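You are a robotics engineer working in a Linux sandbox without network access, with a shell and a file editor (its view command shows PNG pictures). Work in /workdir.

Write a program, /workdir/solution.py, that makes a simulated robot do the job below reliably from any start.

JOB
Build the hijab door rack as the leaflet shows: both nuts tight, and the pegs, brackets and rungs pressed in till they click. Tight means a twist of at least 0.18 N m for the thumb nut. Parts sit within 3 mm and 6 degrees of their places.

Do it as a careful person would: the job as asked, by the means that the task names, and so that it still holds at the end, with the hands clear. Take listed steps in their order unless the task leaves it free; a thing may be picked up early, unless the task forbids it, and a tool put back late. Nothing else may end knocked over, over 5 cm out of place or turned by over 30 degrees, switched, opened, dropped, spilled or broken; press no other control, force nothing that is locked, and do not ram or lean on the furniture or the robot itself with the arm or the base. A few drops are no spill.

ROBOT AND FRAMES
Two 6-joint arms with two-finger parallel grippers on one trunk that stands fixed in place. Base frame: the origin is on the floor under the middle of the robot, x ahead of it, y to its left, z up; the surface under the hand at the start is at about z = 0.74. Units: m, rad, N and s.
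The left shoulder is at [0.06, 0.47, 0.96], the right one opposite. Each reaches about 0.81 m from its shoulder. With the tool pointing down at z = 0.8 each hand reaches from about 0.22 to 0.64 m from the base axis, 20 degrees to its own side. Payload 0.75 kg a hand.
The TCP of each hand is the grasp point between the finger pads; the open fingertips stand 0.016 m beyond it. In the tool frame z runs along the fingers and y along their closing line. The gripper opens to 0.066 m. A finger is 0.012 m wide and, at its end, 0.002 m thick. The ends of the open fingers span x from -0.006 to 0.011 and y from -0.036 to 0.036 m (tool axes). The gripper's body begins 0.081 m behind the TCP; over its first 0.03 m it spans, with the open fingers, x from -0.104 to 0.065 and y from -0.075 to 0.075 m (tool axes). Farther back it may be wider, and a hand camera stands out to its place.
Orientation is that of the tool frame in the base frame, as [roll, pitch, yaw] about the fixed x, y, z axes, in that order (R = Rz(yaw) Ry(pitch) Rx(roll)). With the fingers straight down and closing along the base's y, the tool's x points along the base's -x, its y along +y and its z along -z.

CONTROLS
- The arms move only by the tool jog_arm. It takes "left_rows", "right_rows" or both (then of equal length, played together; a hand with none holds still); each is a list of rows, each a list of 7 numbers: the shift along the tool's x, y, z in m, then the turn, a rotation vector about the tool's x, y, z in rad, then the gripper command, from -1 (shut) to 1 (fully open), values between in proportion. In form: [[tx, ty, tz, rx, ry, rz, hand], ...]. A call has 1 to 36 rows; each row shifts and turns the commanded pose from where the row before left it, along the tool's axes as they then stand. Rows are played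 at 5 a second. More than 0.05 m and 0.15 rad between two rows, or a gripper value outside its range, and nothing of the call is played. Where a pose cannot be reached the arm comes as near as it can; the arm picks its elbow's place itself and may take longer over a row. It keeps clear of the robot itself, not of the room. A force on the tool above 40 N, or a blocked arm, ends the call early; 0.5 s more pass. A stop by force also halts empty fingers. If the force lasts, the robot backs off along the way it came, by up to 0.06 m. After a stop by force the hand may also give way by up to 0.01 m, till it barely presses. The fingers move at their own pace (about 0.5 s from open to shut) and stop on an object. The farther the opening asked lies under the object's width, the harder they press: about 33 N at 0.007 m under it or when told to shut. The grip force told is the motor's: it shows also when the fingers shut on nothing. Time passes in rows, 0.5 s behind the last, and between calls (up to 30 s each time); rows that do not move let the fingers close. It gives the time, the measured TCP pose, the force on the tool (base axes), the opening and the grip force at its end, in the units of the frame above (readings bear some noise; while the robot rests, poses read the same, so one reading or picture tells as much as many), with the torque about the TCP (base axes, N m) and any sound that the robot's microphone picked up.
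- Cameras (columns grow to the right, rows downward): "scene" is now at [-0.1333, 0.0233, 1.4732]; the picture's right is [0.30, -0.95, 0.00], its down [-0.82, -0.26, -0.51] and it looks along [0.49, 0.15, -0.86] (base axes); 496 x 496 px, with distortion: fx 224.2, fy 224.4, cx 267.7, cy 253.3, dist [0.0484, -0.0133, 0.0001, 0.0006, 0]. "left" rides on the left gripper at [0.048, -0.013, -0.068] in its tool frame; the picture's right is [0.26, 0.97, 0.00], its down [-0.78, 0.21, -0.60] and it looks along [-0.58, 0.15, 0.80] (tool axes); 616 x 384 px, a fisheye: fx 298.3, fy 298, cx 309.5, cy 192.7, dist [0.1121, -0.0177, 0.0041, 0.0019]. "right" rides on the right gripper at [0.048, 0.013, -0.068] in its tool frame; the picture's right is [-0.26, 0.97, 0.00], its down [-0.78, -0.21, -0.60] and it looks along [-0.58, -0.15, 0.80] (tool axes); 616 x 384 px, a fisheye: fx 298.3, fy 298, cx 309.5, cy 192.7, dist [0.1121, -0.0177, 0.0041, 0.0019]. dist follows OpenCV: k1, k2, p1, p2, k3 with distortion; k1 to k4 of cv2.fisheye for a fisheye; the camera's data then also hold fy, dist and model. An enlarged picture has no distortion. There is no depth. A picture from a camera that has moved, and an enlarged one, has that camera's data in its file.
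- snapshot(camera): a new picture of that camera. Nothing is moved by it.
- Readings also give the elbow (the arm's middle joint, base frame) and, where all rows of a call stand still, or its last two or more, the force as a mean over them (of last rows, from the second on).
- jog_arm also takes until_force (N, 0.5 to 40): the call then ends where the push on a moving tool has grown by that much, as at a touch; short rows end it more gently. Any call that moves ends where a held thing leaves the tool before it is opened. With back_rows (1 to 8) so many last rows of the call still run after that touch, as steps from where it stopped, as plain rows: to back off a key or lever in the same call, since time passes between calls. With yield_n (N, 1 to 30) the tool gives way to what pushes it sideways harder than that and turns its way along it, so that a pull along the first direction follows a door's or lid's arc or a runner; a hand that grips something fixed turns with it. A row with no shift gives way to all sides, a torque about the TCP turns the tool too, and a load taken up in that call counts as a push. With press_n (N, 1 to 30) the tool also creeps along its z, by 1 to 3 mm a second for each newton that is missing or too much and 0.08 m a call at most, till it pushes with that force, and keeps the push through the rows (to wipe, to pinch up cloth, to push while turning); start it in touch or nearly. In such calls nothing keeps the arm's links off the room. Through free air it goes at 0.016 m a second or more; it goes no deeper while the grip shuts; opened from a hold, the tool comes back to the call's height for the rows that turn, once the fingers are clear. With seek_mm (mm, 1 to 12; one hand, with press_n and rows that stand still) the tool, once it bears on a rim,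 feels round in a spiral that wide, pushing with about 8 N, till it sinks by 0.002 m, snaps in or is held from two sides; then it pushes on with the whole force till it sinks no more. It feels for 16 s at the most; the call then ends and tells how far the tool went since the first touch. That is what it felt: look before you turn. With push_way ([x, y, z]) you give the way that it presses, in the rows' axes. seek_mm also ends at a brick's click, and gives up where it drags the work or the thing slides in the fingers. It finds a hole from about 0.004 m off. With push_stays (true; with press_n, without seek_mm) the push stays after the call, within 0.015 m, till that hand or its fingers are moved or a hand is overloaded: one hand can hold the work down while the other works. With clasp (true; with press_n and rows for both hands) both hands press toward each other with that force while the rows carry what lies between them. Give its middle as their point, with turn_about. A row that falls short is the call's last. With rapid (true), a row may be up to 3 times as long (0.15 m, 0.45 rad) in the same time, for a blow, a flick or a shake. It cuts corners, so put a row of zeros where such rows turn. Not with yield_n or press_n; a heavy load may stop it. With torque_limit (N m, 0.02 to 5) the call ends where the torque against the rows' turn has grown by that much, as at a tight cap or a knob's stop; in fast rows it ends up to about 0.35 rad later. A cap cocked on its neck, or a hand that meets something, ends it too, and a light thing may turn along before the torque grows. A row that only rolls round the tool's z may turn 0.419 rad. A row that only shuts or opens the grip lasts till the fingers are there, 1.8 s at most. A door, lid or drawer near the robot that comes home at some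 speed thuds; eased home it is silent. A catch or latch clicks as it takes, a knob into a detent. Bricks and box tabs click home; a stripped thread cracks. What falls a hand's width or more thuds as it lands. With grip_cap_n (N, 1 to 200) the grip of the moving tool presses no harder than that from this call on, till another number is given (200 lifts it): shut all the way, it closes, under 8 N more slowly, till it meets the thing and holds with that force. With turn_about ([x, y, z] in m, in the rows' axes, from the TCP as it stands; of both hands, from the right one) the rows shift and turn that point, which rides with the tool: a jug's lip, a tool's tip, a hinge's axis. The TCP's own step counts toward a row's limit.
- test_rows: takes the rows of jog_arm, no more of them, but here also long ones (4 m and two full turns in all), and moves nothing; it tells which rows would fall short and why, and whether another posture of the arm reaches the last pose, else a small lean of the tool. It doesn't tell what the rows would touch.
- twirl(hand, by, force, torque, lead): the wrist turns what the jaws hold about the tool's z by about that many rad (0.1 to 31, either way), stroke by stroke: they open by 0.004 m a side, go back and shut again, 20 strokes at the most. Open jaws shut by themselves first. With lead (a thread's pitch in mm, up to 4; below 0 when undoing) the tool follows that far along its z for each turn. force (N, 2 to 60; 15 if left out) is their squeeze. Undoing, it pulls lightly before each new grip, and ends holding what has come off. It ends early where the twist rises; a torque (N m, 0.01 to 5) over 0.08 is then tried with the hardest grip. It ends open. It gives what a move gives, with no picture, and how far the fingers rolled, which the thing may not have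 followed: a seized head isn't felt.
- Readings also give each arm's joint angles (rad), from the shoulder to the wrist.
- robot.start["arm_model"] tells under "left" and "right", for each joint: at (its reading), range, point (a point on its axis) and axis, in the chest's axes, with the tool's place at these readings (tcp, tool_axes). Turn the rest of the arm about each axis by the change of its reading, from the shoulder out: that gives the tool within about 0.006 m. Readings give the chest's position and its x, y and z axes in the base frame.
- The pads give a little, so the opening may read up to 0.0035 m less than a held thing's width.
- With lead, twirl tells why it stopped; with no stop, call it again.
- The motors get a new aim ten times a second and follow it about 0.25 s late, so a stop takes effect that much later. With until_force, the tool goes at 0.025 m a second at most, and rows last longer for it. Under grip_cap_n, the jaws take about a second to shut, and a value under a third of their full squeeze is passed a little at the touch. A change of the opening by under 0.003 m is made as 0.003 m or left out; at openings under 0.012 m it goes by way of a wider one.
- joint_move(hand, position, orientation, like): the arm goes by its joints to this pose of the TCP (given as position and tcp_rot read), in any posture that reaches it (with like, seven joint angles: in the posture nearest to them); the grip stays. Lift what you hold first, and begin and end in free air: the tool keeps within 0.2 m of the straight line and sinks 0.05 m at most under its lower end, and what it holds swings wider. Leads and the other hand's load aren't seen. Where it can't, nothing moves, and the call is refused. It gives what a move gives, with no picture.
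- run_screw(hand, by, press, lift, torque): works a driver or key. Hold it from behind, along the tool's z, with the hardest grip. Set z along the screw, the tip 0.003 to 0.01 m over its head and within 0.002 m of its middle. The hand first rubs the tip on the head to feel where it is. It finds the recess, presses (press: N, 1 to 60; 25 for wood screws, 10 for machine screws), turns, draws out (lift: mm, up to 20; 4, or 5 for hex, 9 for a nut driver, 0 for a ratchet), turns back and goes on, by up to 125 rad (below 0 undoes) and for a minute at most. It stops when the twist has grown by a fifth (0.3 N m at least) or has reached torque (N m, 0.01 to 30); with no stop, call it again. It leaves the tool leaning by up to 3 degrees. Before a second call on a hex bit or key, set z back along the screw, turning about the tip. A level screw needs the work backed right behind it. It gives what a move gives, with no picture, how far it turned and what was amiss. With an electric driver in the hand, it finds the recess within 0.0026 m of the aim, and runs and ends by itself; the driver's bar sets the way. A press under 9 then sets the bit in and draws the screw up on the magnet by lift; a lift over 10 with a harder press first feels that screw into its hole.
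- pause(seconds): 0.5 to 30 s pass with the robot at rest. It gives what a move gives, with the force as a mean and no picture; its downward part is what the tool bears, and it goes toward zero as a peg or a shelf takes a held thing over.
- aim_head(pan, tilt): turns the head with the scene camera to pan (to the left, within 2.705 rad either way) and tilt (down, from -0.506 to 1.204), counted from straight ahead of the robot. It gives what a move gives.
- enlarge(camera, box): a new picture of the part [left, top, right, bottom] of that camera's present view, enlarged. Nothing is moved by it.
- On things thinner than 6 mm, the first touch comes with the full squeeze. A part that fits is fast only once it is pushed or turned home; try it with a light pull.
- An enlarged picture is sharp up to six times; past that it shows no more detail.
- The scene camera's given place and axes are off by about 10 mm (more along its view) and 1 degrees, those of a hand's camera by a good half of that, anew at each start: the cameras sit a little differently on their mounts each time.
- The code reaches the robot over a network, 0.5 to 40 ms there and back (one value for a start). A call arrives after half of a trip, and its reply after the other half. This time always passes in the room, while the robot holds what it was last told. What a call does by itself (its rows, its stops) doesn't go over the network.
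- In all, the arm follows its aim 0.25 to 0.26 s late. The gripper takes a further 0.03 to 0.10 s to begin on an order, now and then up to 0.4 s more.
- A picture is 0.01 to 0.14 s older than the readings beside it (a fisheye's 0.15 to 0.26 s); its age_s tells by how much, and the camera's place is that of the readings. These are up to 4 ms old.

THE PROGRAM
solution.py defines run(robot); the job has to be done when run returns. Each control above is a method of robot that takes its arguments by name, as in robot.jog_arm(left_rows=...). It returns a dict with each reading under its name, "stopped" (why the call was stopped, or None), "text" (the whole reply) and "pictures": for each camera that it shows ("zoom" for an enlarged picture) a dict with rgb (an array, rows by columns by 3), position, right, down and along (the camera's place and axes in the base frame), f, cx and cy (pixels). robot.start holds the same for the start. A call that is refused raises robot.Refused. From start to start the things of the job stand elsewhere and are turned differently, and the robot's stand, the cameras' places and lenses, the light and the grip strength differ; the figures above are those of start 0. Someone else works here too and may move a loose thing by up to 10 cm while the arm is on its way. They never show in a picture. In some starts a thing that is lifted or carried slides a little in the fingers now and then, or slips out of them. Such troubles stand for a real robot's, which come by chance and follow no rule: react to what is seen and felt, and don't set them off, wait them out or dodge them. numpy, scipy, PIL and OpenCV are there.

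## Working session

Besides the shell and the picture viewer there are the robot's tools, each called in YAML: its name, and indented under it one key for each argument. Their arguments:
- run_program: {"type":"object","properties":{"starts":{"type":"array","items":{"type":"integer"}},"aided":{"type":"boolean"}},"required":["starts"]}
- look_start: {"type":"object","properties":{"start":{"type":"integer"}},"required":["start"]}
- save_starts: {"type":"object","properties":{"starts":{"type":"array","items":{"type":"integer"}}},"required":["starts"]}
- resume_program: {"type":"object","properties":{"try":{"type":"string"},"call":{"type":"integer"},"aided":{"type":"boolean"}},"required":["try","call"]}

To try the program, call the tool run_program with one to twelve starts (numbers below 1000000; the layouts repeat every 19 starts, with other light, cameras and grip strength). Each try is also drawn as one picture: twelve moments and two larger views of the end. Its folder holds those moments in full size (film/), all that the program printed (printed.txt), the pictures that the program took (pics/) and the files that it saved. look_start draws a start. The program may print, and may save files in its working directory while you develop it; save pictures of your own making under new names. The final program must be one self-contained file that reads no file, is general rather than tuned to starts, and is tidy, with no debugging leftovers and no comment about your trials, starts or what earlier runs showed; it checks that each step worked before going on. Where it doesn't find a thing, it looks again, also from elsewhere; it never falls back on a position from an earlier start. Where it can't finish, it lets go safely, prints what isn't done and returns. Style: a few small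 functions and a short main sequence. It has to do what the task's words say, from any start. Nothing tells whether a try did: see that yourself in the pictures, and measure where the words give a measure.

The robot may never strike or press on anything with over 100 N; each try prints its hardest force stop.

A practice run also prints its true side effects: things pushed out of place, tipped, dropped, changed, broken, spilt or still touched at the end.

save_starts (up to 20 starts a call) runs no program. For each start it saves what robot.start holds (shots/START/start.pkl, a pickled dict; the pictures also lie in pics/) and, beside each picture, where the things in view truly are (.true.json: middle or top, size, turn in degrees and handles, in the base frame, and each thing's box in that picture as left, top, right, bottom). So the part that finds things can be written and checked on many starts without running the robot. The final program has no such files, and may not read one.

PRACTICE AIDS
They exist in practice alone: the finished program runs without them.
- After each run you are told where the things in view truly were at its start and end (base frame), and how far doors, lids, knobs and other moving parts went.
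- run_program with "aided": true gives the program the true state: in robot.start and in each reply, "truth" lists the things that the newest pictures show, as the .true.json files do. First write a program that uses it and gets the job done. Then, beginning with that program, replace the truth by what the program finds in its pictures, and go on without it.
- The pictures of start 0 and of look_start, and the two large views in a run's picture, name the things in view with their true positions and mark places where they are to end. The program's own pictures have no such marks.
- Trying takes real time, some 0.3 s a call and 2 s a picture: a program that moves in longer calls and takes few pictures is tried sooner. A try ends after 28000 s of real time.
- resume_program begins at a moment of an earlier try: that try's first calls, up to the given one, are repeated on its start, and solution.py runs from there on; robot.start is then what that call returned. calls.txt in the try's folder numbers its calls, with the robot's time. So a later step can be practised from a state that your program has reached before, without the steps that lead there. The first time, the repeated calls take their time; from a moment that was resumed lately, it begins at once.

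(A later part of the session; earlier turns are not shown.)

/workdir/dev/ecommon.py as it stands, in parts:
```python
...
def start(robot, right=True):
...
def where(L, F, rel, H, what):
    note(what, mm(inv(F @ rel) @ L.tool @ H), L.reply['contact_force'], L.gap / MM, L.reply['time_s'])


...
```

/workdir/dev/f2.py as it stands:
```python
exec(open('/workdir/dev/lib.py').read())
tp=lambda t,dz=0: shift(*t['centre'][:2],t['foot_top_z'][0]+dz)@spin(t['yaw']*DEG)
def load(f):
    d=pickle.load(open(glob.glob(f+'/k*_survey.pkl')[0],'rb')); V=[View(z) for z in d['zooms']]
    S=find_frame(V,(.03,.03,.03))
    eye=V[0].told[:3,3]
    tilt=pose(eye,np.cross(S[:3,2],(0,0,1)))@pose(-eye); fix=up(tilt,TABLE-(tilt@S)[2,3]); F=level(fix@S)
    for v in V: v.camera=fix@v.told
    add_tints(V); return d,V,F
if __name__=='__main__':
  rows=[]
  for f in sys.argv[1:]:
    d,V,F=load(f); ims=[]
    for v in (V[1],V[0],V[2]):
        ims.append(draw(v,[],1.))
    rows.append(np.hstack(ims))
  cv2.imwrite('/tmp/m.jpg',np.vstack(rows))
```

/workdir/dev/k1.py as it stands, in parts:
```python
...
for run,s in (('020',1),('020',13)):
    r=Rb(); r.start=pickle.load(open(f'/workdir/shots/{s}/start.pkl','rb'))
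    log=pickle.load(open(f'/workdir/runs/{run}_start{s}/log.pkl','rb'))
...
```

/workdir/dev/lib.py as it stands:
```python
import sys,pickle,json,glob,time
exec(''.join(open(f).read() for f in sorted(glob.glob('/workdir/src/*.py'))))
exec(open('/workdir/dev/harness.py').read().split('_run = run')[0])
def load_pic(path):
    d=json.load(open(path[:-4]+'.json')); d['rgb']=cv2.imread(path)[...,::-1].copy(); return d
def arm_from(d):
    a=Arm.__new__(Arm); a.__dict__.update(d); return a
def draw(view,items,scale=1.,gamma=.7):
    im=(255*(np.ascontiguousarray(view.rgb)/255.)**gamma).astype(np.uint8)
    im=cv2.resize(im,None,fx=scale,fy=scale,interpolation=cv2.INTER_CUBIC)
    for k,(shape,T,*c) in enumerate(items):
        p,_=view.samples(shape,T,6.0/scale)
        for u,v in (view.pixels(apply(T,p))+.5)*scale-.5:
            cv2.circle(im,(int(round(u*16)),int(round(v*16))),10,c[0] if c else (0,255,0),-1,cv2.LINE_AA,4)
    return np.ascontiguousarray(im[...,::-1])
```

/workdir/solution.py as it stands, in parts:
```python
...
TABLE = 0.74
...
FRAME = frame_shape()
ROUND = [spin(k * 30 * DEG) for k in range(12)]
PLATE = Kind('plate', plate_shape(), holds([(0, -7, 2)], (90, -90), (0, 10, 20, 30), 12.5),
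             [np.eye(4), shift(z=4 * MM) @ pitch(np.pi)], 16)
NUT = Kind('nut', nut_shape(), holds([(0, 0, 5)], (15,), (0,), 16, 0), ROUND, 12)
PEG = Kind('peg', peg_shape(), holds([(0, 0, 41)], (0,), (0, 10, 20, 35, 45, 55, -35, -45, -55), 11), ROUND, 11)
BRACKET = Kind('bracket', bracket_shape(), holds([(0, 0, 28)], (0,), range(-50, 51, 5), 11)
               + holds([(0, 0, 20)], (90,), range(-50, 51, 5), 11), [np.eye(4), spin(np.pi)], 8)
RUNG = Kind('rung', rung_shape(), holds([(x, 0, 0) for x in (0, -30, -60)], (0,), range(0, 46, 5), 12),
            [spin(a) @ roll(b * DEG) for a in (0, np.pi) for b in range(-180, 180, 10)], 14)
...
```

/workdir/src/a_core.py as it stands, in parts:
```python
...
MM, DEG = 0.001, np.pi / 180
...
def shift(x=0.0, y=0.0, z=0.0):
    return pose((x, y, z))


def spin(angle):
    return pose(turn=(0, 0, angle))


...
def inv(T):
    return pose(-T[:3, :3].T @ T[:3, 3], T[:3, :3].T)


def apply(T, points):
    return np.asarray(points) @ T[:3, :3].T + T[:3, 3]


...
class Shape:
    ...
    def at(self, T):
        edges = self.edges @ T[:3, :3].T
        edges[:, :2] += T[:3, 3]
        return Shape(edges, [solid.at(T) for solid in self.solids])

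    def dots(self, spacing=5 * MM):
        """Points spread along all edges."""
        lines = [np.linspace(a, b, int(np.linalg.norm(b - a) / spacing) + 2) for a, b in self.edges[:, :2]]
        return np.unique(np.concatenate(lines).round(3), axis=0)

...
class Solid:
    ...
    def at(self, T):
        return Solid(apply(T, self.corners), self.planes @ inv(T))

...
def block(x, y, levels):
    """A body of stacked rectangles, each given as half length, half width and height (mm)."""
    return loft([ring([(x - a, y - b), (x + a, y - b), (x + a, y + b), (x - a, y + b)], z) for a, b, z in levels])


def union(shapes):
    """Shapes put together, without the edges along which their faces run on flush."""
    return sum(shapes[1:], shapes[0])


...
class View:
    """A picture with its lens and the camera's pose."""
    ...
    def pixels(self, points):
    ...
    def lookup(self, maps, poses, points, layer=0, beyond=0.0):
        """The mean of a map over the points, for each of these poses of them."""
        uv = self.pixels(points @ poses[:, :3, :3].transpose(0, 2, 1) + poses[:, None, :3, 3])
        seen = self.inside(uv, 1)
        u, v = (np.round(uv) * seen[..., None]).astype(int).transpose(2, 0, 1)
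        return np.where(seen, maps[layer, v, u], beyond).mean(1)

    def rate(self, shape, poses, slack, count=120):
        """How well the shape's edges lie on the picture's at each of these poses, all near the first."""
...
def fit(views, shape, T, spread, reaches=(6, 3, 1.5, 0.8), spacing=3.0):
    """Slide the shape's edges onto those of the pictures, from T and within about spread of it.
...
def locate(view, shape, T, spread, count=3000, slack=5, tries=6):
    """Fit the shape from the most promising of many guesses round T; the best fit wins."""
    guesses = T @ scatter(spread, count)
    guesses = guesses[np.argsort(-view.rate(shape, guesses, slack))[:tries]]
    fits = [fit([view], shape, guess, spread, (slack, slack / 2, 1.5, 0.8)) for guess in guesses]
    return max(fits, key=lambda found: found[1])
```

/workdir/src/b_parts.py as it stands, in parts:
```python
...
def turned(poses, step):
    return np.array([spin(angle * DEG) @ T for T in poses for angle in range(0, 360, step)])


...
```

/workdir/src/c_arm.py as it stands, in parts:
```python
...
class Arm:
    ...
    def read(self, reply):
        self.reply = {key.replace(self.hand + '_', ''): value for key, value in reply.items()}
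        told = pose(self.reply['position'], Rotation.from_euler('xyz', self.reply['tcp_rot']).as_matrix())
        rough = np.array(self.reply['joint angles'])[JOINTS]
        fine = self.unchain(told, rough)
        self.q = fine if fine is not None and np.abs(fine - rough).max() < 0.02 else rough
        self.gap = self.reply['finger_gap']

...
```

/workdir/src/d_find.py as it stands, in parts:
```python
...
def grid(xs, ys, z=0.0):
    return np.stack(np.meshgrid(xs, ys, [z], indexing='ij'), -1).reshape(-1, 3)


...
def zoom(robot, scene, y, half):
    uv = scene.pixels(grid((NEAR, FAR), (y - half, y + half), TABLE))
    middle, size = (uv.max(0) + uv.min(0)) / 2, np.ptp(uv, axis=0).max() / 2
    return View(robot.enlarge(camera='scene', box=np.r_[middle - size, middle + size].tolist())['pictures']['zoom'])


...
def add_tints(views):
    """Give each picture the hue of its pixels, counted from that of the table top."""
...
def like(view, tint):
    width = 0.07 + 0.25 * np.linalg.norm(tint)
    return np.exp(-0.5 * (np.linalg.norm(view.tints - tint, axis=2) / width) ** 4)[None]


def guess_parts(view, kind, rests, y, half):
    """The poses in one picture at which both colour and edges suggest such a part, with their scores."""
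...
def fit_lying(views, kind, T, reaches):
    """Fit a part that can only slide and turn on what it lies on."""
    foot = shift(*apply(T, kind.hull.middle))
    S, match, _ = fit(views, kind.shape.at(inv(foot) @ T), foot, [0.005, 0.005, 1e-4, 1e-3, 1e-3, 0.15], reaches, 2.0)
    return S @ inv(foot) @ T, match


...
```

View /tmp/m.jpg

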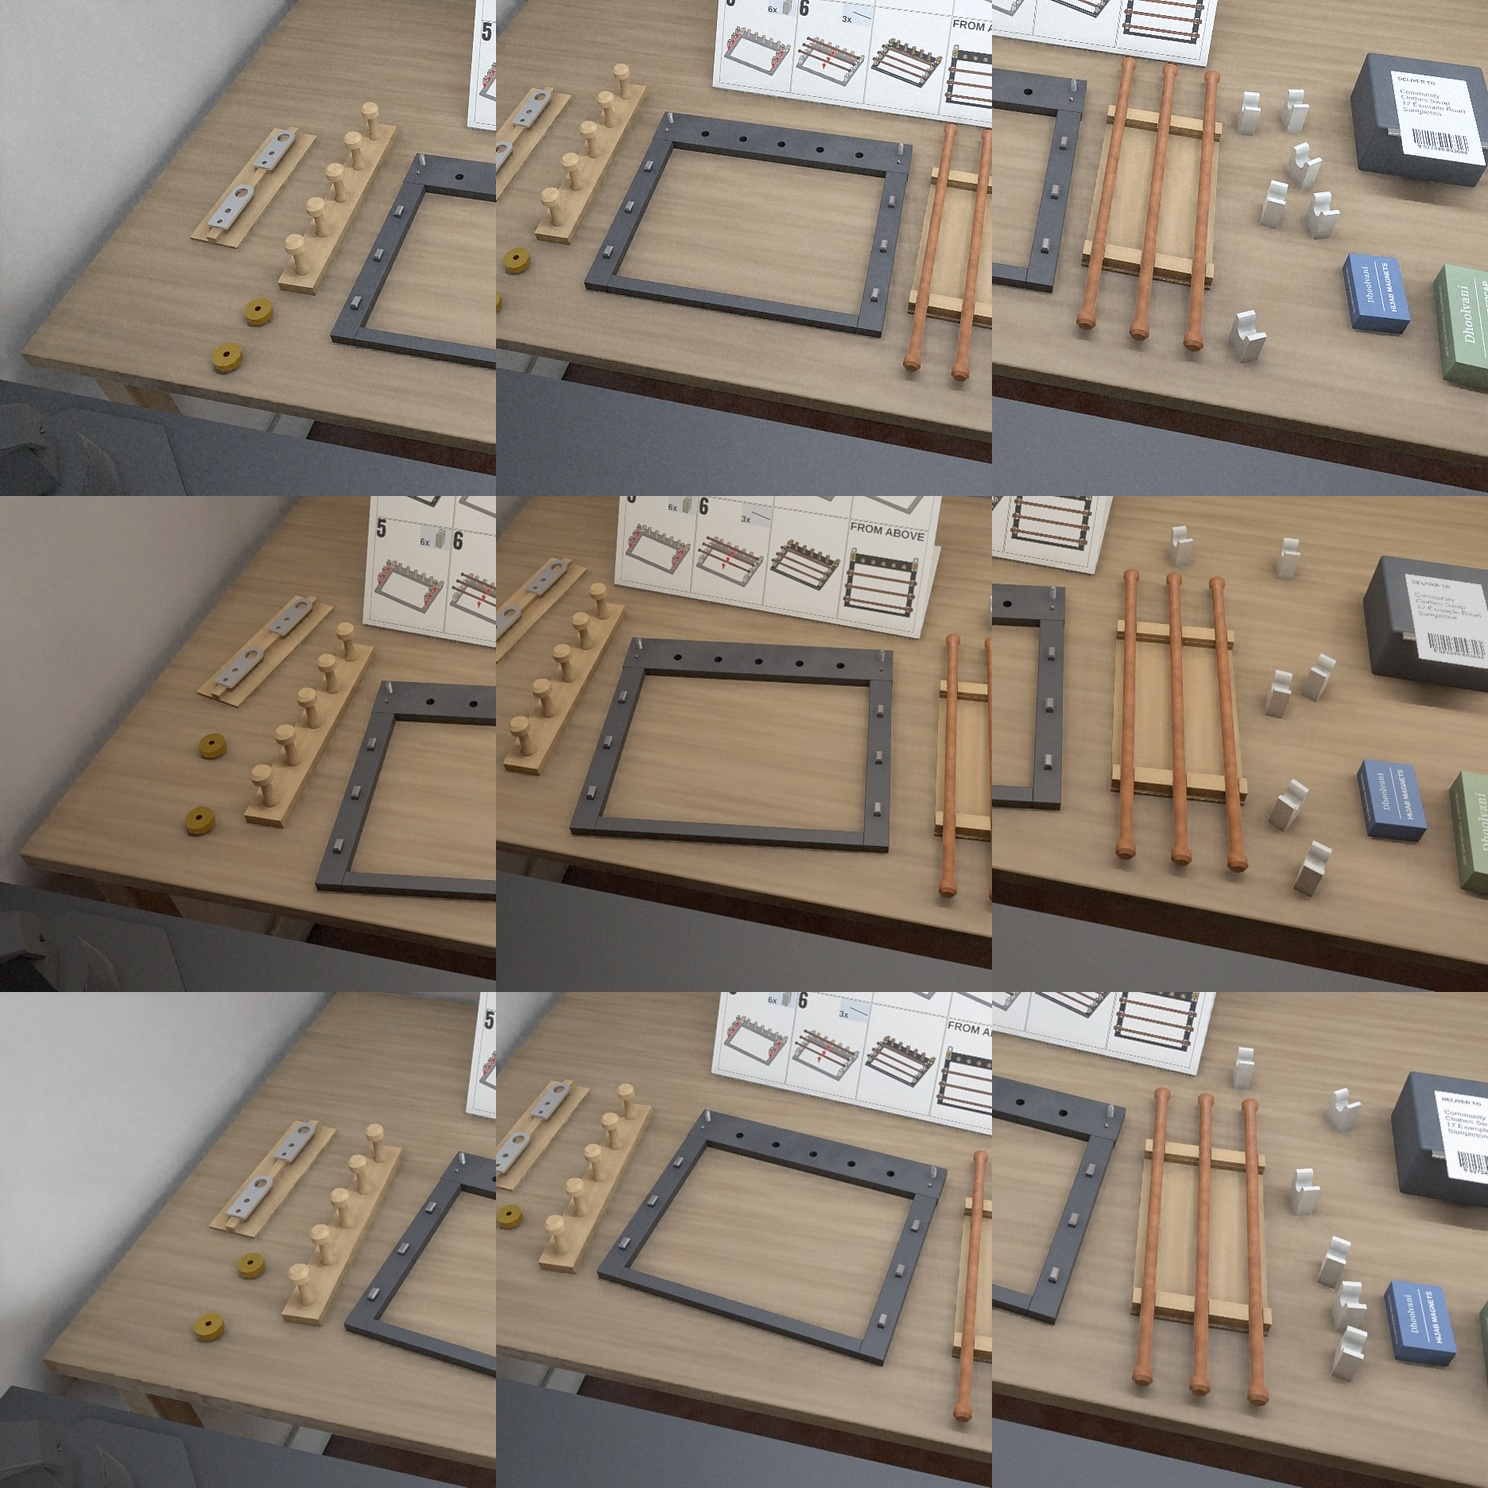

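```bash
cd /workdir && python3 - <<'E'
import pickle
d=pickle.load(open('runs/023_start6/k0007_survey.pkl','rb'))
for t in d['truth']: print({k:v for k,v in t.items() if k not in('box','boxes')})
E
head -c 1500 runs/023_start6/printed.txt; ls runs/023_start6
```

```text
{'name': 'rack frame', 'centre': [0.464, 0.217, 0.755], 'size': [0.328, 0.27, 0.03], 'yaw': -96.0, 'tilt': 0, 'foot_top_z': [0.74, 0.77]}
{'name': 'hanging plate', 'centre': [0.489, 0.575, 0.755], 'size': [0.024, 0.066, 0.004], 'yaw': -94.0, 'tilt': 0, 'foot_top_z': [0.753, 0.757]}
{'name': 'hanging plate', 'centre': [0.587, 0.568, 0.755], 'size': [0.024, 0.066, 0.004], 'yaw': -94.0, 'tilt': 0, 'foot_top_z': [0.753, 0.757]}
{'name': 'rung bracket', 'centre': [0.33, -0.185, 0.761], 'size': [0.016, 0.026, 0.042], 'yaw': -101.0, 'tilt': 0, 'foot_top_z': [0.74, 0.782]}
{'name': 'rung bracket', 'centre': [0.377, -0.187, 0.761], 'size': [0.016, 0.026, 0.042], 'yaw': -83.0, 'tilt': 0, 'foot_top_z': [0.74, 0.782]}
{'name': 'rung bracket', 'centre': [0.422, -0.176, 0.761], 'size': [0.016, 0.026, 0.042], 'yaw': -104.0, 'tilt': 0, 'foot_top_z': [0.74, 0.782]}
{'name': 'rung bracket', 'centre': [0.499, -0.15, 0.761], 'size': [0.016, 0.026, 0.042], 'yaw': -73.0, 'tilt': 0, 'foot_top_z': [0.74, 0.782]}
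{'name': 'rung bracket', 'centre': [0.663, -0.085, 0.761], 'size': [0.016, 0.026, 0.042], 'yaw': -87.0, 'tilt': 0, 'foot_top_z': [0.74, 0.782]}
{'name': 'rung bracket', 'centre': [0.621, -0.193, 0.761], 'size': [0.016, 0.026, 0.042], 'yaw': -55.0, 'tilt': 0, 'foot_top_z': [0.74, 0.782]}
{'name': 'rung', 'centre': [0.438, -0.006, 0.759], 'size': [0.344, 0.018, 0.018], 'yaw': 3.0, 'tilt': 0, 'foot_top_z': [0.75, 0.768]}
{'name': 'rung', 'centre': [0.44, -0.054, 0.759], 'size': [0.344, 0.018, 0.018], 'yaw': 3.0, 'tilt': 0, 'foot_top_z': [0.75, 0.768]}
{'name': 'rung', 'centre': [0.442, -0.102, 0.759], 'size': [0.344, 0.018, 0.018], 'yaw': 3.0, 'tilt': 0, 'foot_top_z': [0.75, 0.768]}
{'name': 'scarf peg', 'centre': [0.368, 0.442, 0.773], 'size': [0.021, 0.021, 0.061], 'yaw': 93.0, 'tilt': 0, 'foot_top_z': [0.743, 0.804]}
{'name': 'scarf peg', 'centre': [0.422, 0.445, 0.773], 'size': [0.021, 0.021, 0.061], 'yaw': 93.0, 'tilt': 0, 'foot_top_z': [0.743, 0.804]}
{'name': 'scarf peg', 'centre': [0.476, 0.448, 0.773], 'size': [0.021, 0.021, 0.061], 'yaw': 93.0, 'tilt': 0, 'foot_top_z': [0.743, 0.804]}
{'name': 'scarf peg', 'centre': [0.53, 0.451, 0.773], 'size': [0.021, 0.021, 0.061], 'yaw': 93.0, 'tilt': 0, 'foot_top_z': [0.743, 0.804]}
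m', **{self.hand + '_rows': rows}, **options)
    ~~~~~~~~~^^^^^^^^^^^^^^^^^^^^^^^^^^^^^^^^^^^^^^^^^^^^^^^^^^^^^
  File "solution.py", line 512, in call
    self.read(getattr(self.robot, control)(**options))
              ~~~~~~~~~~~~~~~~~~~~~~~~~~~~^^^^^^^^^^^
  File "solution.py", line 974, in call
    reply = getattr(self.robot, name)(**args)
           ~~~~~~~~~~~~^^
Refused: row 1 steps farther than a row can; nothing moved

calls.txt
film
film.png
k0007_survey.pkl
k0056_state.pkl
log.pkl
notes.txt
pics
printed.txt
solution.py
v0010_sight.jpg
v0013_sight.jpg
v0016_sight.jpg
v0019_sight.jpg
v0022_sight.jpg
v0025_sight.jpg
v0029_sight.jpg
v0036_sight.jpg
v0040_sight.jpg
v0043_sight.jpg
v0046_sight.jpg
v0049_sight.jpg
v0052_sight.jpg
v0055_sight.jpg
v0061_peg.jpg
v0068_frame.jpg
v0068_peg_held.jpg
v0076_peg_in.jpg
v0080_frame.jpg
v0080_peg_on.jpg
v0092_frame.jpg
v0092_peg_home.jpg
v0097_peg.jpg
v0105_frame.jpg
v0105_peg_held.jpg
v0126_frame.jpg
v0140_frame.jpg
v0154_frame.jpg
v0168_frame.jpg
v0182_frame.jpg
v0195_frame.jpg
v0198_frame.jpg
v0198_peg_held.jpg
v0212_peg_in.jpg
v0216_frame.jpg
v0216_peg_on.jpg
```

```bash
cd /workdir && cat > dev/f3.py <<'E'
import sys
src=open('/workdir/dev/f2.py').read().split("if __name__")[0]; exec(src)
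out={}
for f in sys.argv[2:]:
    d,V,F=load(f)
    for kind,count in ((PLATE,2),(NUT,2),(PEG,5),(BRACKET,6),(RUNG,3)):
        step = int(np.clip(4 * MM / kind.hull.radius / DEG, 2, 15))
        rests = np.concatenate([[rest] if kind.turns is ROUND and abs(rest[2, 2]) > 0.99 else turned([rest], step) for rest in kind.rests[:1]])
        guesses = [guess for view, tile in zip(V, TILES) for guess in guess_parts(view, kind, rests, *tile)]
        middle = lambda T: apply(T, kind.hull.middle)
        apart = lambda T, others, gap: all(np.linalg.norm((middle(T) - middle(S))[:2]) > gap for S in others)
        tried, fits = [], []
        for s, T, view, colour, core in sorted(guesses, key=lambda guess: -guess[0]):
            if len(tried) < 25 * count + 60 and sum(not apart(T, [S], 12 * MM) for S in tried) < 4:
                tried.append(T)
                T, match = fit_lying([view], kind, T, (3, 1.5, 0.8))
                fits.append((s,match,V.index(view),T))
        out[f,kind.name]=fits
    out[f]=([v.camera for v in V],F)
pickle.dump(out,open(sys.argv[1],'wb'))
E
(python3 dev/f3.py /tmp/c1.pkl runs/020_start1 runs/023_start18 runs/020_start13 & python3 dev/f3.py /tmp/c2.pkl runs/023_start6 runs/025_start0; wait)
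```

```text
(no output)
```

```bash
cd /workdir && cat > dev/f4.py <<'E'
src=open('/workdir/dev/f2.py').read().split("if __name__")[0]; exec(src)
C={**pickle.load(open('/tmp/c1.pkl','rb')),**pickle.load(open('/tmp/c2.pkl','rb'))}
NAMES={PLATE:'hanging plate',NUT:'thumb nut',PEG:'scarf peg',BRACKET:'rung bracket',RUNG:'rung'}
def masks(view,kind,T):
    uv=view.pixels(apply(T,kind.dots[apply(T,kind.dots)[:,2]>T[2,3]-.001] if kind is PEG else kind.dots))
    m=np.zeros(view.rgb.shape[:2],np.uint8)
    cv2.fillConvexPoly(m,cv2.convexHull(uv.round().astype(np.int32)),1)
    k=lambda n:np.ones((n,n),np.uint8)
    return cv2.erode(m,k(3))>0,(cv2.dilate(m,k(13))>cv2.dilate(m,k(5)))
for f in [k for k in C if isinstance(k,str)]:
    d=pickle.load(open(glob.glob(f+'/k*_survey.pkl')[0],'rb')); cams,F=C[f]; V=[View(z,c) for z,c in zip(d['zooms'],cams)]; add_tints(V)
    Ft=tp([t for t in d['truth'] if t['name']=='rack frame'][0]); W=Ft@inv(F)
    for kind,n in ((PLATE,2),(PEG,5),(BRACKET,6),(RUNG,3)):
        tr=np.array([t['centre'][:2] for t in d['truth'] if t['name']==NAMES[kind]])
        if kind is PEG and len(tr)==4: tr=tr[np.argsort(tr[:,0])]; tr=np.r_[tr,[2*tr[-1]-tr[-2]]]
        col=[like(v,kind.tint) for v in V]; wood=[like(v,(0,0.03)) for v in V]
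        core = kind.hull.middle + 0.55 * (kind.dots[::len(kind.dots) // 16] - kind.hull.middle)
        rows=[]
        for s,match,vi,T in C[f,kind.name]:
            v=V[vi]; i,o=masks(v,kind,T)
            if not o.any() or not i.any(): continue
            e=np.linalg.norm(tr-apply(W@T,(kind.dots.max(0)+kind.dots.min(0))/2)[:2],axis=1)
            w=np.linalg.norm(v.tints-(.03,.08),axis=2)<.16
            rows.append((e.min()/MM,e.argmin(),match,v.lookup(col[vi],T[None],core)[0],v.rate(kind.shape,T[None],1)[0],w[o].mean(),*apply(T,kind.hull.middle)[:2]))
        r=np.array(rows); line=f'{f[-8:]} {kind.name:8s}'
        for name,sc in (('old',r[:,2]*r[:,3]**.5),('sur',r[:,2]*(r[:,3]*r[:,5])**.5),('rate',r[:,4]*(r[:,3]*r[:,5])**.5),('both',(r[:,2]*r[:,4]*r[:,3]*r[:,5])**.5)):
            good=[sc[(r[:,0]<4)&(r[:,1]==k)].max(initial=0) for k in range(len(tr))]; bad=np.where(r[:,0]>17,sc,0)
            line+=f' | {name} {min(good):.2f}/{bad.max():.2f}'
        print(line,r[bad.argmax()][[0,6,7]])
E
python3 dev/f4.py
```

```text
0_start1 plate    | old 0.81/0.72 | sur 0.80/0.56 | rate 0.67/0.46 | both 0.73/0.50 [229.56   0.35   0.37]
0_start1 peg      | old 0.48/0.48 | sur 0.48/0.44 | rate 0.30/0.23 | both 0.38/0.31 [85.89  0.46  0.54]
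0_start1 bracket  | old 0.76/0.79 | sur 0.75/0.45 | rate 0.47/0.33 | both 0.62/0.38 [163.74   0.74  -0.06]
0_start1 rung     | old 0.86/0.72 | sur 0.81/0.69 | rate 0.68/0.59 | both 0.74/0.64 [19.39  0.45 -0.07]
_start18 plate    | old 0.70/0.69 | sur 0.69/0.53 | rate 0.64/0.51 | both 0.66/0.52 [550.87   0.34   0.06]
_start18 peg      | old 0.36/0.42 | sur 0.36/0.37 | rate 0.25/0.24 | both 0.31/0.28 [442.71   0.49   0.01]
_start18 bracket  | old 0.63/0.62 | sur 0.63/0.38 | rate 0.44/0.38 | both 0.54/0.38 [111.83   0.73   0.06]
_start18 rung     | old 0.82/0.71 | sur 0.79/0.69 | rate 0.72/0.62 | both 0.76/0.64 [20.47  0.47  0.  ]
_start13 plate    | old 0.75/0.63 | sur 0.75/0.53 | rate 0.75/0.51 | both 0.75/0.52 [485.46   0.37   0.07]
_start13 peg      | old 0.67/0.45 | sur 0.67/0.37 | rate 0.42/0.25 | both 0.54/0.28 [72.08  0.46  0.51]
_start13 bracket  | old 0.78/0.67 | sur 0.78/0.53 | rate 0.51/0.29 | both 0.64/0.36 [22.59  0.47 -0.2 ]
_start13 rung     | old 0.81/0.69 | sur 0.79/0.67 | rate 0.72/0.56 | both 0.75/0.60 [64.19  0.54  0.  ]
3_start6 plate    | old 0.70/0.70 | sur 0.70/0.51 | rate 0.67/0.52 | both 0.68/0.51 [518.78   0.34   0.07]
3_start6 peg      | old 0.49/0.45 | sur 0.49/0.41 | rate 0.32/0.26 | both 0.40/0.30 [83.2   0.57  0.52]
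3_start6 bracket  | old 0.71/0.77 | sur 0.70/0.44 | rate 0.41/0.42 | both 0.54/0.40 [103.15   0.75  -0.05]
3_start6 rung     | old 0.81/0.72 | sur 0.79/0.69 | rate 0.74/0.62 | both 0.76/0.66 [20.34  0.41 -0.02]
5_start0 plate    | old 0.75/0.67 | sur 0.75/0.53 | rate 0.70/0.45 | both 0.72/0.49 [509.93   0.41   0.07]
5_start0 peg      | old 0.62/0.47 | sur 0.62/0.42 | rate 0.38/0.24 | both 0.48/0.30 [87.43  0.5   0.54]
5_start0 bracket  | old 0.78/0.70 | sur 0.69/0.41 | rate 0.48/0.35 | both 0.59/0.36 [220.02   0.55   0.07]
5_start0 rung     | old 0.83/0.71 | sur 0.80/0.69 | rate 0.75/0.60 | both 0.77/0.64 [20.24  0.45 -0.  ]
```

```bash
cd /workdir && cat runs/02[3-9]*/notes.txt runs/03[0-2]*/notes.txt | awk '$2=="see"{k=$3;m=$4;n=$5} $2=="frame"||$2=="sight"{k=$2;m=$3;n=$4} ($2=="see"||$2=="frame"||$2=="sight"){c[k]++;s[k]+=m;nn[k]+=n;if(!(k in lo)||m<lo[k])lo[k]=m;if(m>hi[k])hi[k]=m} END{for(k in c)printf "%-14s n=%3d mean %.2f lo %.2f hi %.2f pts %d\n",k,c[k],s[k]/c[k],lo[k],hi[k],nn[k]/c[k]}' | sort; grep -h "see .*_held" runs/02[3-9]*/notes.txt | head -30; python3 - <<'E'
import pickle
d=pickle.load(open('shots/0/start.pkl','rb')); print(d['arm_model']['left']['range'])
E
```

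```text
bracket        n=  8 mean 0.74 lo 0.63 hi 0.80 pts 230
bracket_held   n= 24 mean 0.78 lo 0.68 hi 0.81 pts 268
bracket_home   n=  4 mean 0.76 lo 0.72 hi 0.80 pts 175
bracket_in     n=  4 mean 0.80 lo 0.77 hi 0.82 pts 264
bracket_on     n=  4 mean 0.78 lo 0.74 hi 0.81 pts 220
frame          n=125 mean 0.64 lo 0.05 hi 0.95 pts 546
nut            n=  3 mean 0.84 lo 0.80 hi 0.87 pts 121
nut_held       n= 22 mean 0.86 lo 0.81 hi 0.91 pts 117
nut_on         n= 24 mean 0.47 lo 0.00 hi 0.87 pts 147
peg            n=  6 mean 0.62 lo 0.56 hi 0.71 pts 146
peg_held       n= 26 mean 0.68 lo 0.39 hi 0.75 pts 164
peg_home       n=  2 mean 0.79 lo 0.77 hi 0.82 pts 115
peg_in         n=  4 mean 0.75 lo 0.74 hi 0.77 pts 168
peg_on         n=  4 mean 0.61 lo 0.31 hi 0.76 pts 146
plate          n=  1 mean 0.91 lo 0.91 hi 0.91 pts 231
plate_held     n=  1 mean 0.77 lo 0.77 hi 0.77 pts 250
plate_in       n=  1 mean 0.81 lo 0.81 hi 0.81 pts 249
plate_on       n=  1 mean 0.88 lo 0.88 hi 0.88 pts 218
rung           n=  2 mean 0.77 lo 0.74 hi 0.79 pts 350
rung_held      n=  2 mean 0.80 lo 0.79 hi 0.80 pts 293
rung_home      n=  2 mean 0.81 lo 0.77 hi 0.85 pts 356
rung_in        n=  2 mean 0.81 lo 0.81 hi 0.82 pts 293
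rung_on        n=  2 mean 0.78 lo 0.77 hi 0.78 pts 343
sight          n= 92 mean 0.88 lo 0.72 hi 0.93 pts 789
[68] see peg_held 0.75 167 [ 0.03  0.5  -0.58  0.66 -0.17 -1.12]
[111] see peg_held 0.69 170 [-0.36  0.73 -0.24  0.77 -0.23  1.  ]
[199] see peg_held 0.70 168 [-5.59 -0.31  0.63 -0.49  7.8   0.44]
[68] see peg_held 0.74 168 [-0.29  0.1  -0.24 -0.1   0.41 -1.19]
[105] see peg_held 0.72 175 [-0.55  0.96  0.28  0.94  0.43  1.52]
[198] see peg_held 0.58 175 [-7.06  0.25  0.5   0.12 10.36 -0.76]
[68] see bracket_held 0.79 268 [0.44 0.04 0.03 0.04 0.03 0.15]
[80] see bracket_held 0.79 266 [ 0.02 -0.01 -0.01 -0.02  0.03 -0.06]
[95] see bracket_held 0.80 266 [ 0.03  0.01 -0.04  0.01 -0.02 -0.01]
[137] see bracket_held 0.80 278 [-0.29 -0.5  -1.48 -0.13  0.82  0.45]
[153] see bracket_held 0.79 286 [ 0.04 -1.05  0.32 -0.76 -0.02  0.17]
[194] see rung_held 0.80 296 [-0.11  0.48 -3.4  -0.06  1.57  0.04]
[68] see bracket_held 0.80 272 [-0.04  0.11 -0.18  0.08  0.23  0.4 ]
[83] see bracket_held 0.81 273 [ 0.03 -0.    0.01 -0.01 -0.11 -0.03]
[130] see bracket_held 0.78 278 [-0.28 -0.11 -0.82 -0.44 -0.15  0.52]
[147] see bracket_held 0.78 233 [-0.07 -0.61  0.55 -0.87  0.24 -0.18]
[186] see rung_held 0.79 291 [-0.68  0.15 -0.59 -0.7  -0.47 -0.11]
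[49] see plate_held 0.77 250 [-0.04  0.73  0.26  0.28  1.57 -0.11]
[79] see nut_held 0.90 122 [ 1.9   0.86  1.19  0.51 -0.54  5.21]
[91] see nut_held 0.91 121 [-0.05 -0.    0.03 -0.    0.16  0.54]
[[-3.05433, 3.05433], [-1.81514, 1.22173], [0.0, 0.0], [0.03491, 3.10669], [-3.05433, 3.05433], [-1.8326, 2.19911], [-3.05433, 3.05433]]
```

```bash
cd /workdir && cat > /tmp/edge.py <<'E'
exec(open('/workdir/dev/lib.py').read())
ims=[]
for s in range(19):
    st=pickle.load(open(f'/workdir/shots/{s}/start.pkl','rb')); v=View(st['pictures']['scene'])
    th=json.load(open(glob.glob(f'/workdir/shots/{s}/pics/*scene*.true.json')[0]))['things']
    t=[t for t in th if t['name']=='rack frame']
    if t:
        t=t[0]; Ft=shift(*t['centre'][:2],TABLE)@spin(t['yaw']*DEG)
        pv=v.camera; sh=FRAME.at(inv(pv)@Ft); T,m,n=locate(v,sh,pv,np.repeat([.012,.015],3),slack=3); v.camera=pv@inv(T)@pv
    g=grid(np.arange(.36,.16,-.001),np.arange(.75,-.45,-.003),TABLE); uv=v.pixels(g).reshape(200,-1,2).astype(np.float32)
    im=cv2.remap(v.rgb,uv,None,cv2.INTER_LINEAR); im=(255*(im/255.)**.6).astype(np.uint8); im[110,::6]=(255,0,0); im[95,::12]=(0,255,0); cv2.putText(im,str(s),(2,14),0,.5,(255,255,0)); ims.append(im[40:160,:,::-1].copy()); cv2.putText(ims[-1],str(s),(2,14),0,.5,(255,255,0))
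ims.append(ims[0]*0)
cv2.imwrite('/tmp/m.jpg',np.vstack([np.hstack(ims[k:k+4]) for k in range(0,20,4)]))
E
python3 /tmp/edge.py
```

```text
(no output)
```

View /tmp/m.jpg

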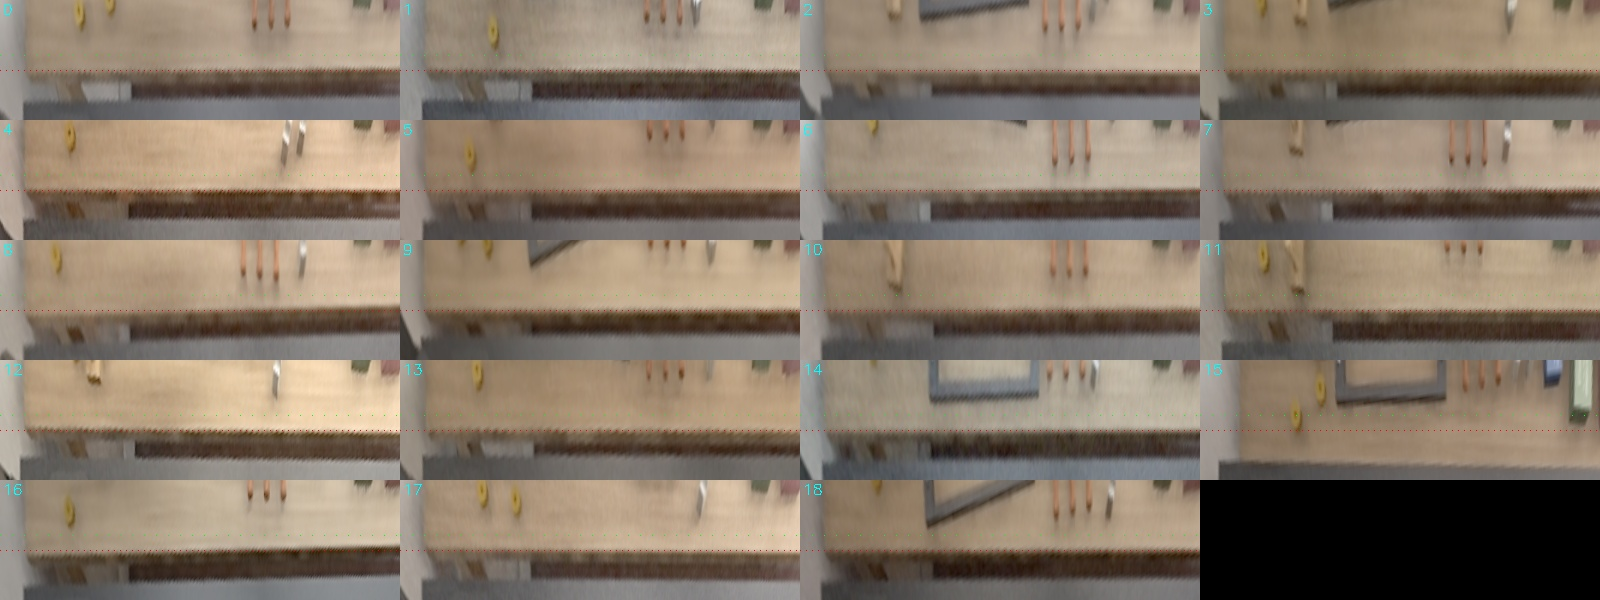

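```bash
cd /workdir && cat > /tmp/room.py <<'E'
import json,glob,numpy as np
for s in range(19):
    th={}
    for f in glob.glob(f'/workdir/shots/{s}/pics/*.true.json'):
        for t in json.load(open(f))['things']: th[(t['name'],tuple(t['centre']))]=t
    g=lambda n:[t for t in th.values() if t['name']==n]
    F=g('rack frame')[0]; P=sorted(t['centre'][:2] for t in g('scarf peg')); U=max(g('rung'),key=lambda t:t['centre'][1])
    print(s,F['centre'][:2],F['yaw'],'pegs',P[0],P[-1],len(P),'rung',U['centre'][:2],U['yaw'],'nuts',[t['centre'][:2] for t in g('thumb nut')],'br',max(t['centre'][1] for t in g('rung bracket')))
E
python3 /tmp/room.py
```

```text
0 [0.501, 0.216] -87.0 pegs [0.379, 0.457] [0.539, 0.435] 4 rung [0.455, -0.009] 1.0 nuts [] br -0.146
1 [0.461, 0.211] -89.0 pegs [0.397, 0.435] [0.559, 0.437] 4 rung [0.462, 0.008] -1.0 nuts [] br -0.131
2 [0.441, 0.232] -87.0 pegs [0.323, 0.461] [0.485, 0.46] 4 rung [0.453, 0.018] 1.0 nuts [] br -0.125
3 [0.458, 0.213] -85.0 pegs [0.317, 0.443] [0.479, 0.433] 4 rung [0.518, 0.003] -2.0 nuts [] br -0.157
4 [0.488, 0.224] -91.0 pegs [0.356, 0.443] [0.518, 0.445] 4 rung [0.569, 0.02] -1.0 nuts [] br -0.102
5 [0.484, 0.203] -87.0 pegs [0.344, 0.463] [0.506, 0.458] 4 rung [0.465, 0.003] 0.0 nuts [] br -0.138
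6 [0.464, 0.217] -96.0 pegs [0.368, 0.442] [0.53, 0.451] 4 rung [0.438, -0.006] 3.0 nuts [] br -0.085
7 [0.462, 0.219] -85.0 pegs [0.308, 0.454] [0.469, 0.441] 4 rung [0.44, -0.006] -1.0 nuts [] br -0.136
8 [0.508, 0.222] -92.0 pegs [0.381, 0.456] [0.542, 0.449] 4 rung [0.447, 0.013] -4.0 nuts [] br -0.137
9 [0.453, 0.222] -80.0 pegs [0.368, 0.458] [0.529, 0.45] 4 rung [0.475, -0.002] 0.0 nuts [] br -0.146
10 [0.49, 0.227] -92.0 pegs [0.293, 0.461] [0.454, 0.442] 4 rung [0.447, -0.008] 0.0 nuts [] br -0.127
11 [0.513, 0.209] -90.0 pegs [0.289, 0.454] [0.451, 0.45] 4 rung [0.472, 0.008] -1.0 nuts [] br -0.133
12 [0.487, 0.218] -99.0 pegs [0.317, 0.463] [0.479, 0.458] 4 rung [0.5, 0.004] 1.0 nuts [] br -0.078
13 [0.469, 0.211] -95.0 pegs [0.368, 0.442] [0.53, 0.443] 4 rung [0.465, 0.003] 0.0 nuts [] br -0.124
14 [0.414, 0.199] -89.0 pegs [0.408, 0.435] [0.57, 0.426] 4 rung [0.465, 0.003] 0.0 nuts [] br -0.131
15 [0.411, 0.178] -89.0 pegs [0.342, 0.389] [0.504, 0.385] 4 rung [0.455, -0.032] 4.0 nuts [] br -0.184
16 [0.519, 0.223] -92.0 pegs [0.355, 0.449] [0.517, 0.449] 4 rung [0.464, 0.0] -2.0 nuts [] br -0.073
17 [0.486, 0.226] -92.0 pegs [0.367, 0.436] [0.528, 0.451] 4 rung [0.49, 0.027] 1.0 nuts [] br -0.15
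18 [0.427, 0.226] -82.0 pegs [0.352, 0.453] [0.514, 0.456] 4 rung [0.445, -0.002] 5.0 nuts [] br -0.04
```

```bash
cd /workdir && cat > /tmp/strip.py <<'E'
src=open('/workdir/dev/f2.py').read().split("if __name__")[0]; exec(src)
C={**pickle.load(open('/tmp/c1.pkl','rb')),**pickle.load(open('/tmp/c2.pkl','rb'))}
ims=[]
for f in ['runs/020_start13','runs/025_start0','runs/023_start6']:
    d=pickle.load(open(glob.glob(f+'/k*_survey.pkl')[0],'rb')); cams,F=C[f]; V=[View(z,c) for z,c in zip(d['zooms'],cams)]
    Ft=tp([t for t in d['truth'] if t['name']=='rack frame'][0]); W=F@inv(Ft)
    P=sorted([t for t in d['truth'] if t['name']=='scarf peg'],key=lambda t:t['centre'][0]); a,b=np.array(P[0]['centre']),np.array(P[3]['centre'])
    T=W@shift(*P[2]['centre'][:2],TABLE)@spin(np.arctan2(*(b-a)[1::-1]))
    pegs=union([PEG.shape.at(shift(k*.054,0,.014)) for k in range(-2,3)])
    T,m,n=fit(V[:2],pegs,T,[.005,.005,1e-4,1e-3,1e-3,.05])
    best=[]
    for A in range(126,142,2):
        for B in (13,14,15,16,17,18):
            sh=pegs+block(0,0,[(A,B,.5),(A,B,14)]); S,m,n=fit(V[:2],sh,T,[.001,.001,1e-4,1e-3,1e-3,.01],(1.5,.8)); best.append((round(m,3),A,B))
    best.sort(reverse=True); print(best[:5]); _,A,B=best[0]
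    ims.append(draw(V[1],[(pegs+block(0,0,[(A,B,.5),(A,B,14)]),T)],2.)[140:760,440:860])
cv2.imwrite('/tmp/m.jpg',np.hstack(ims))
E
python3 /tmp/strip.py
```

```text
[(0.667, 130, 13), (0.652, 132, 13), (0.651, 130, 14), (0.649, 128, 13), (0.647, 136, 13)]
[(0.624, 130, 18), (0.618, 130, 13), (0.611, 130, 17), (0.608, 132, 13), (0.607, 132, 18)]
[(0.633, 130, 13), (0.632, 130, 14), (0.619, 136, 14), (0.617, 132, 13), (0.616, 132, 14)]
```

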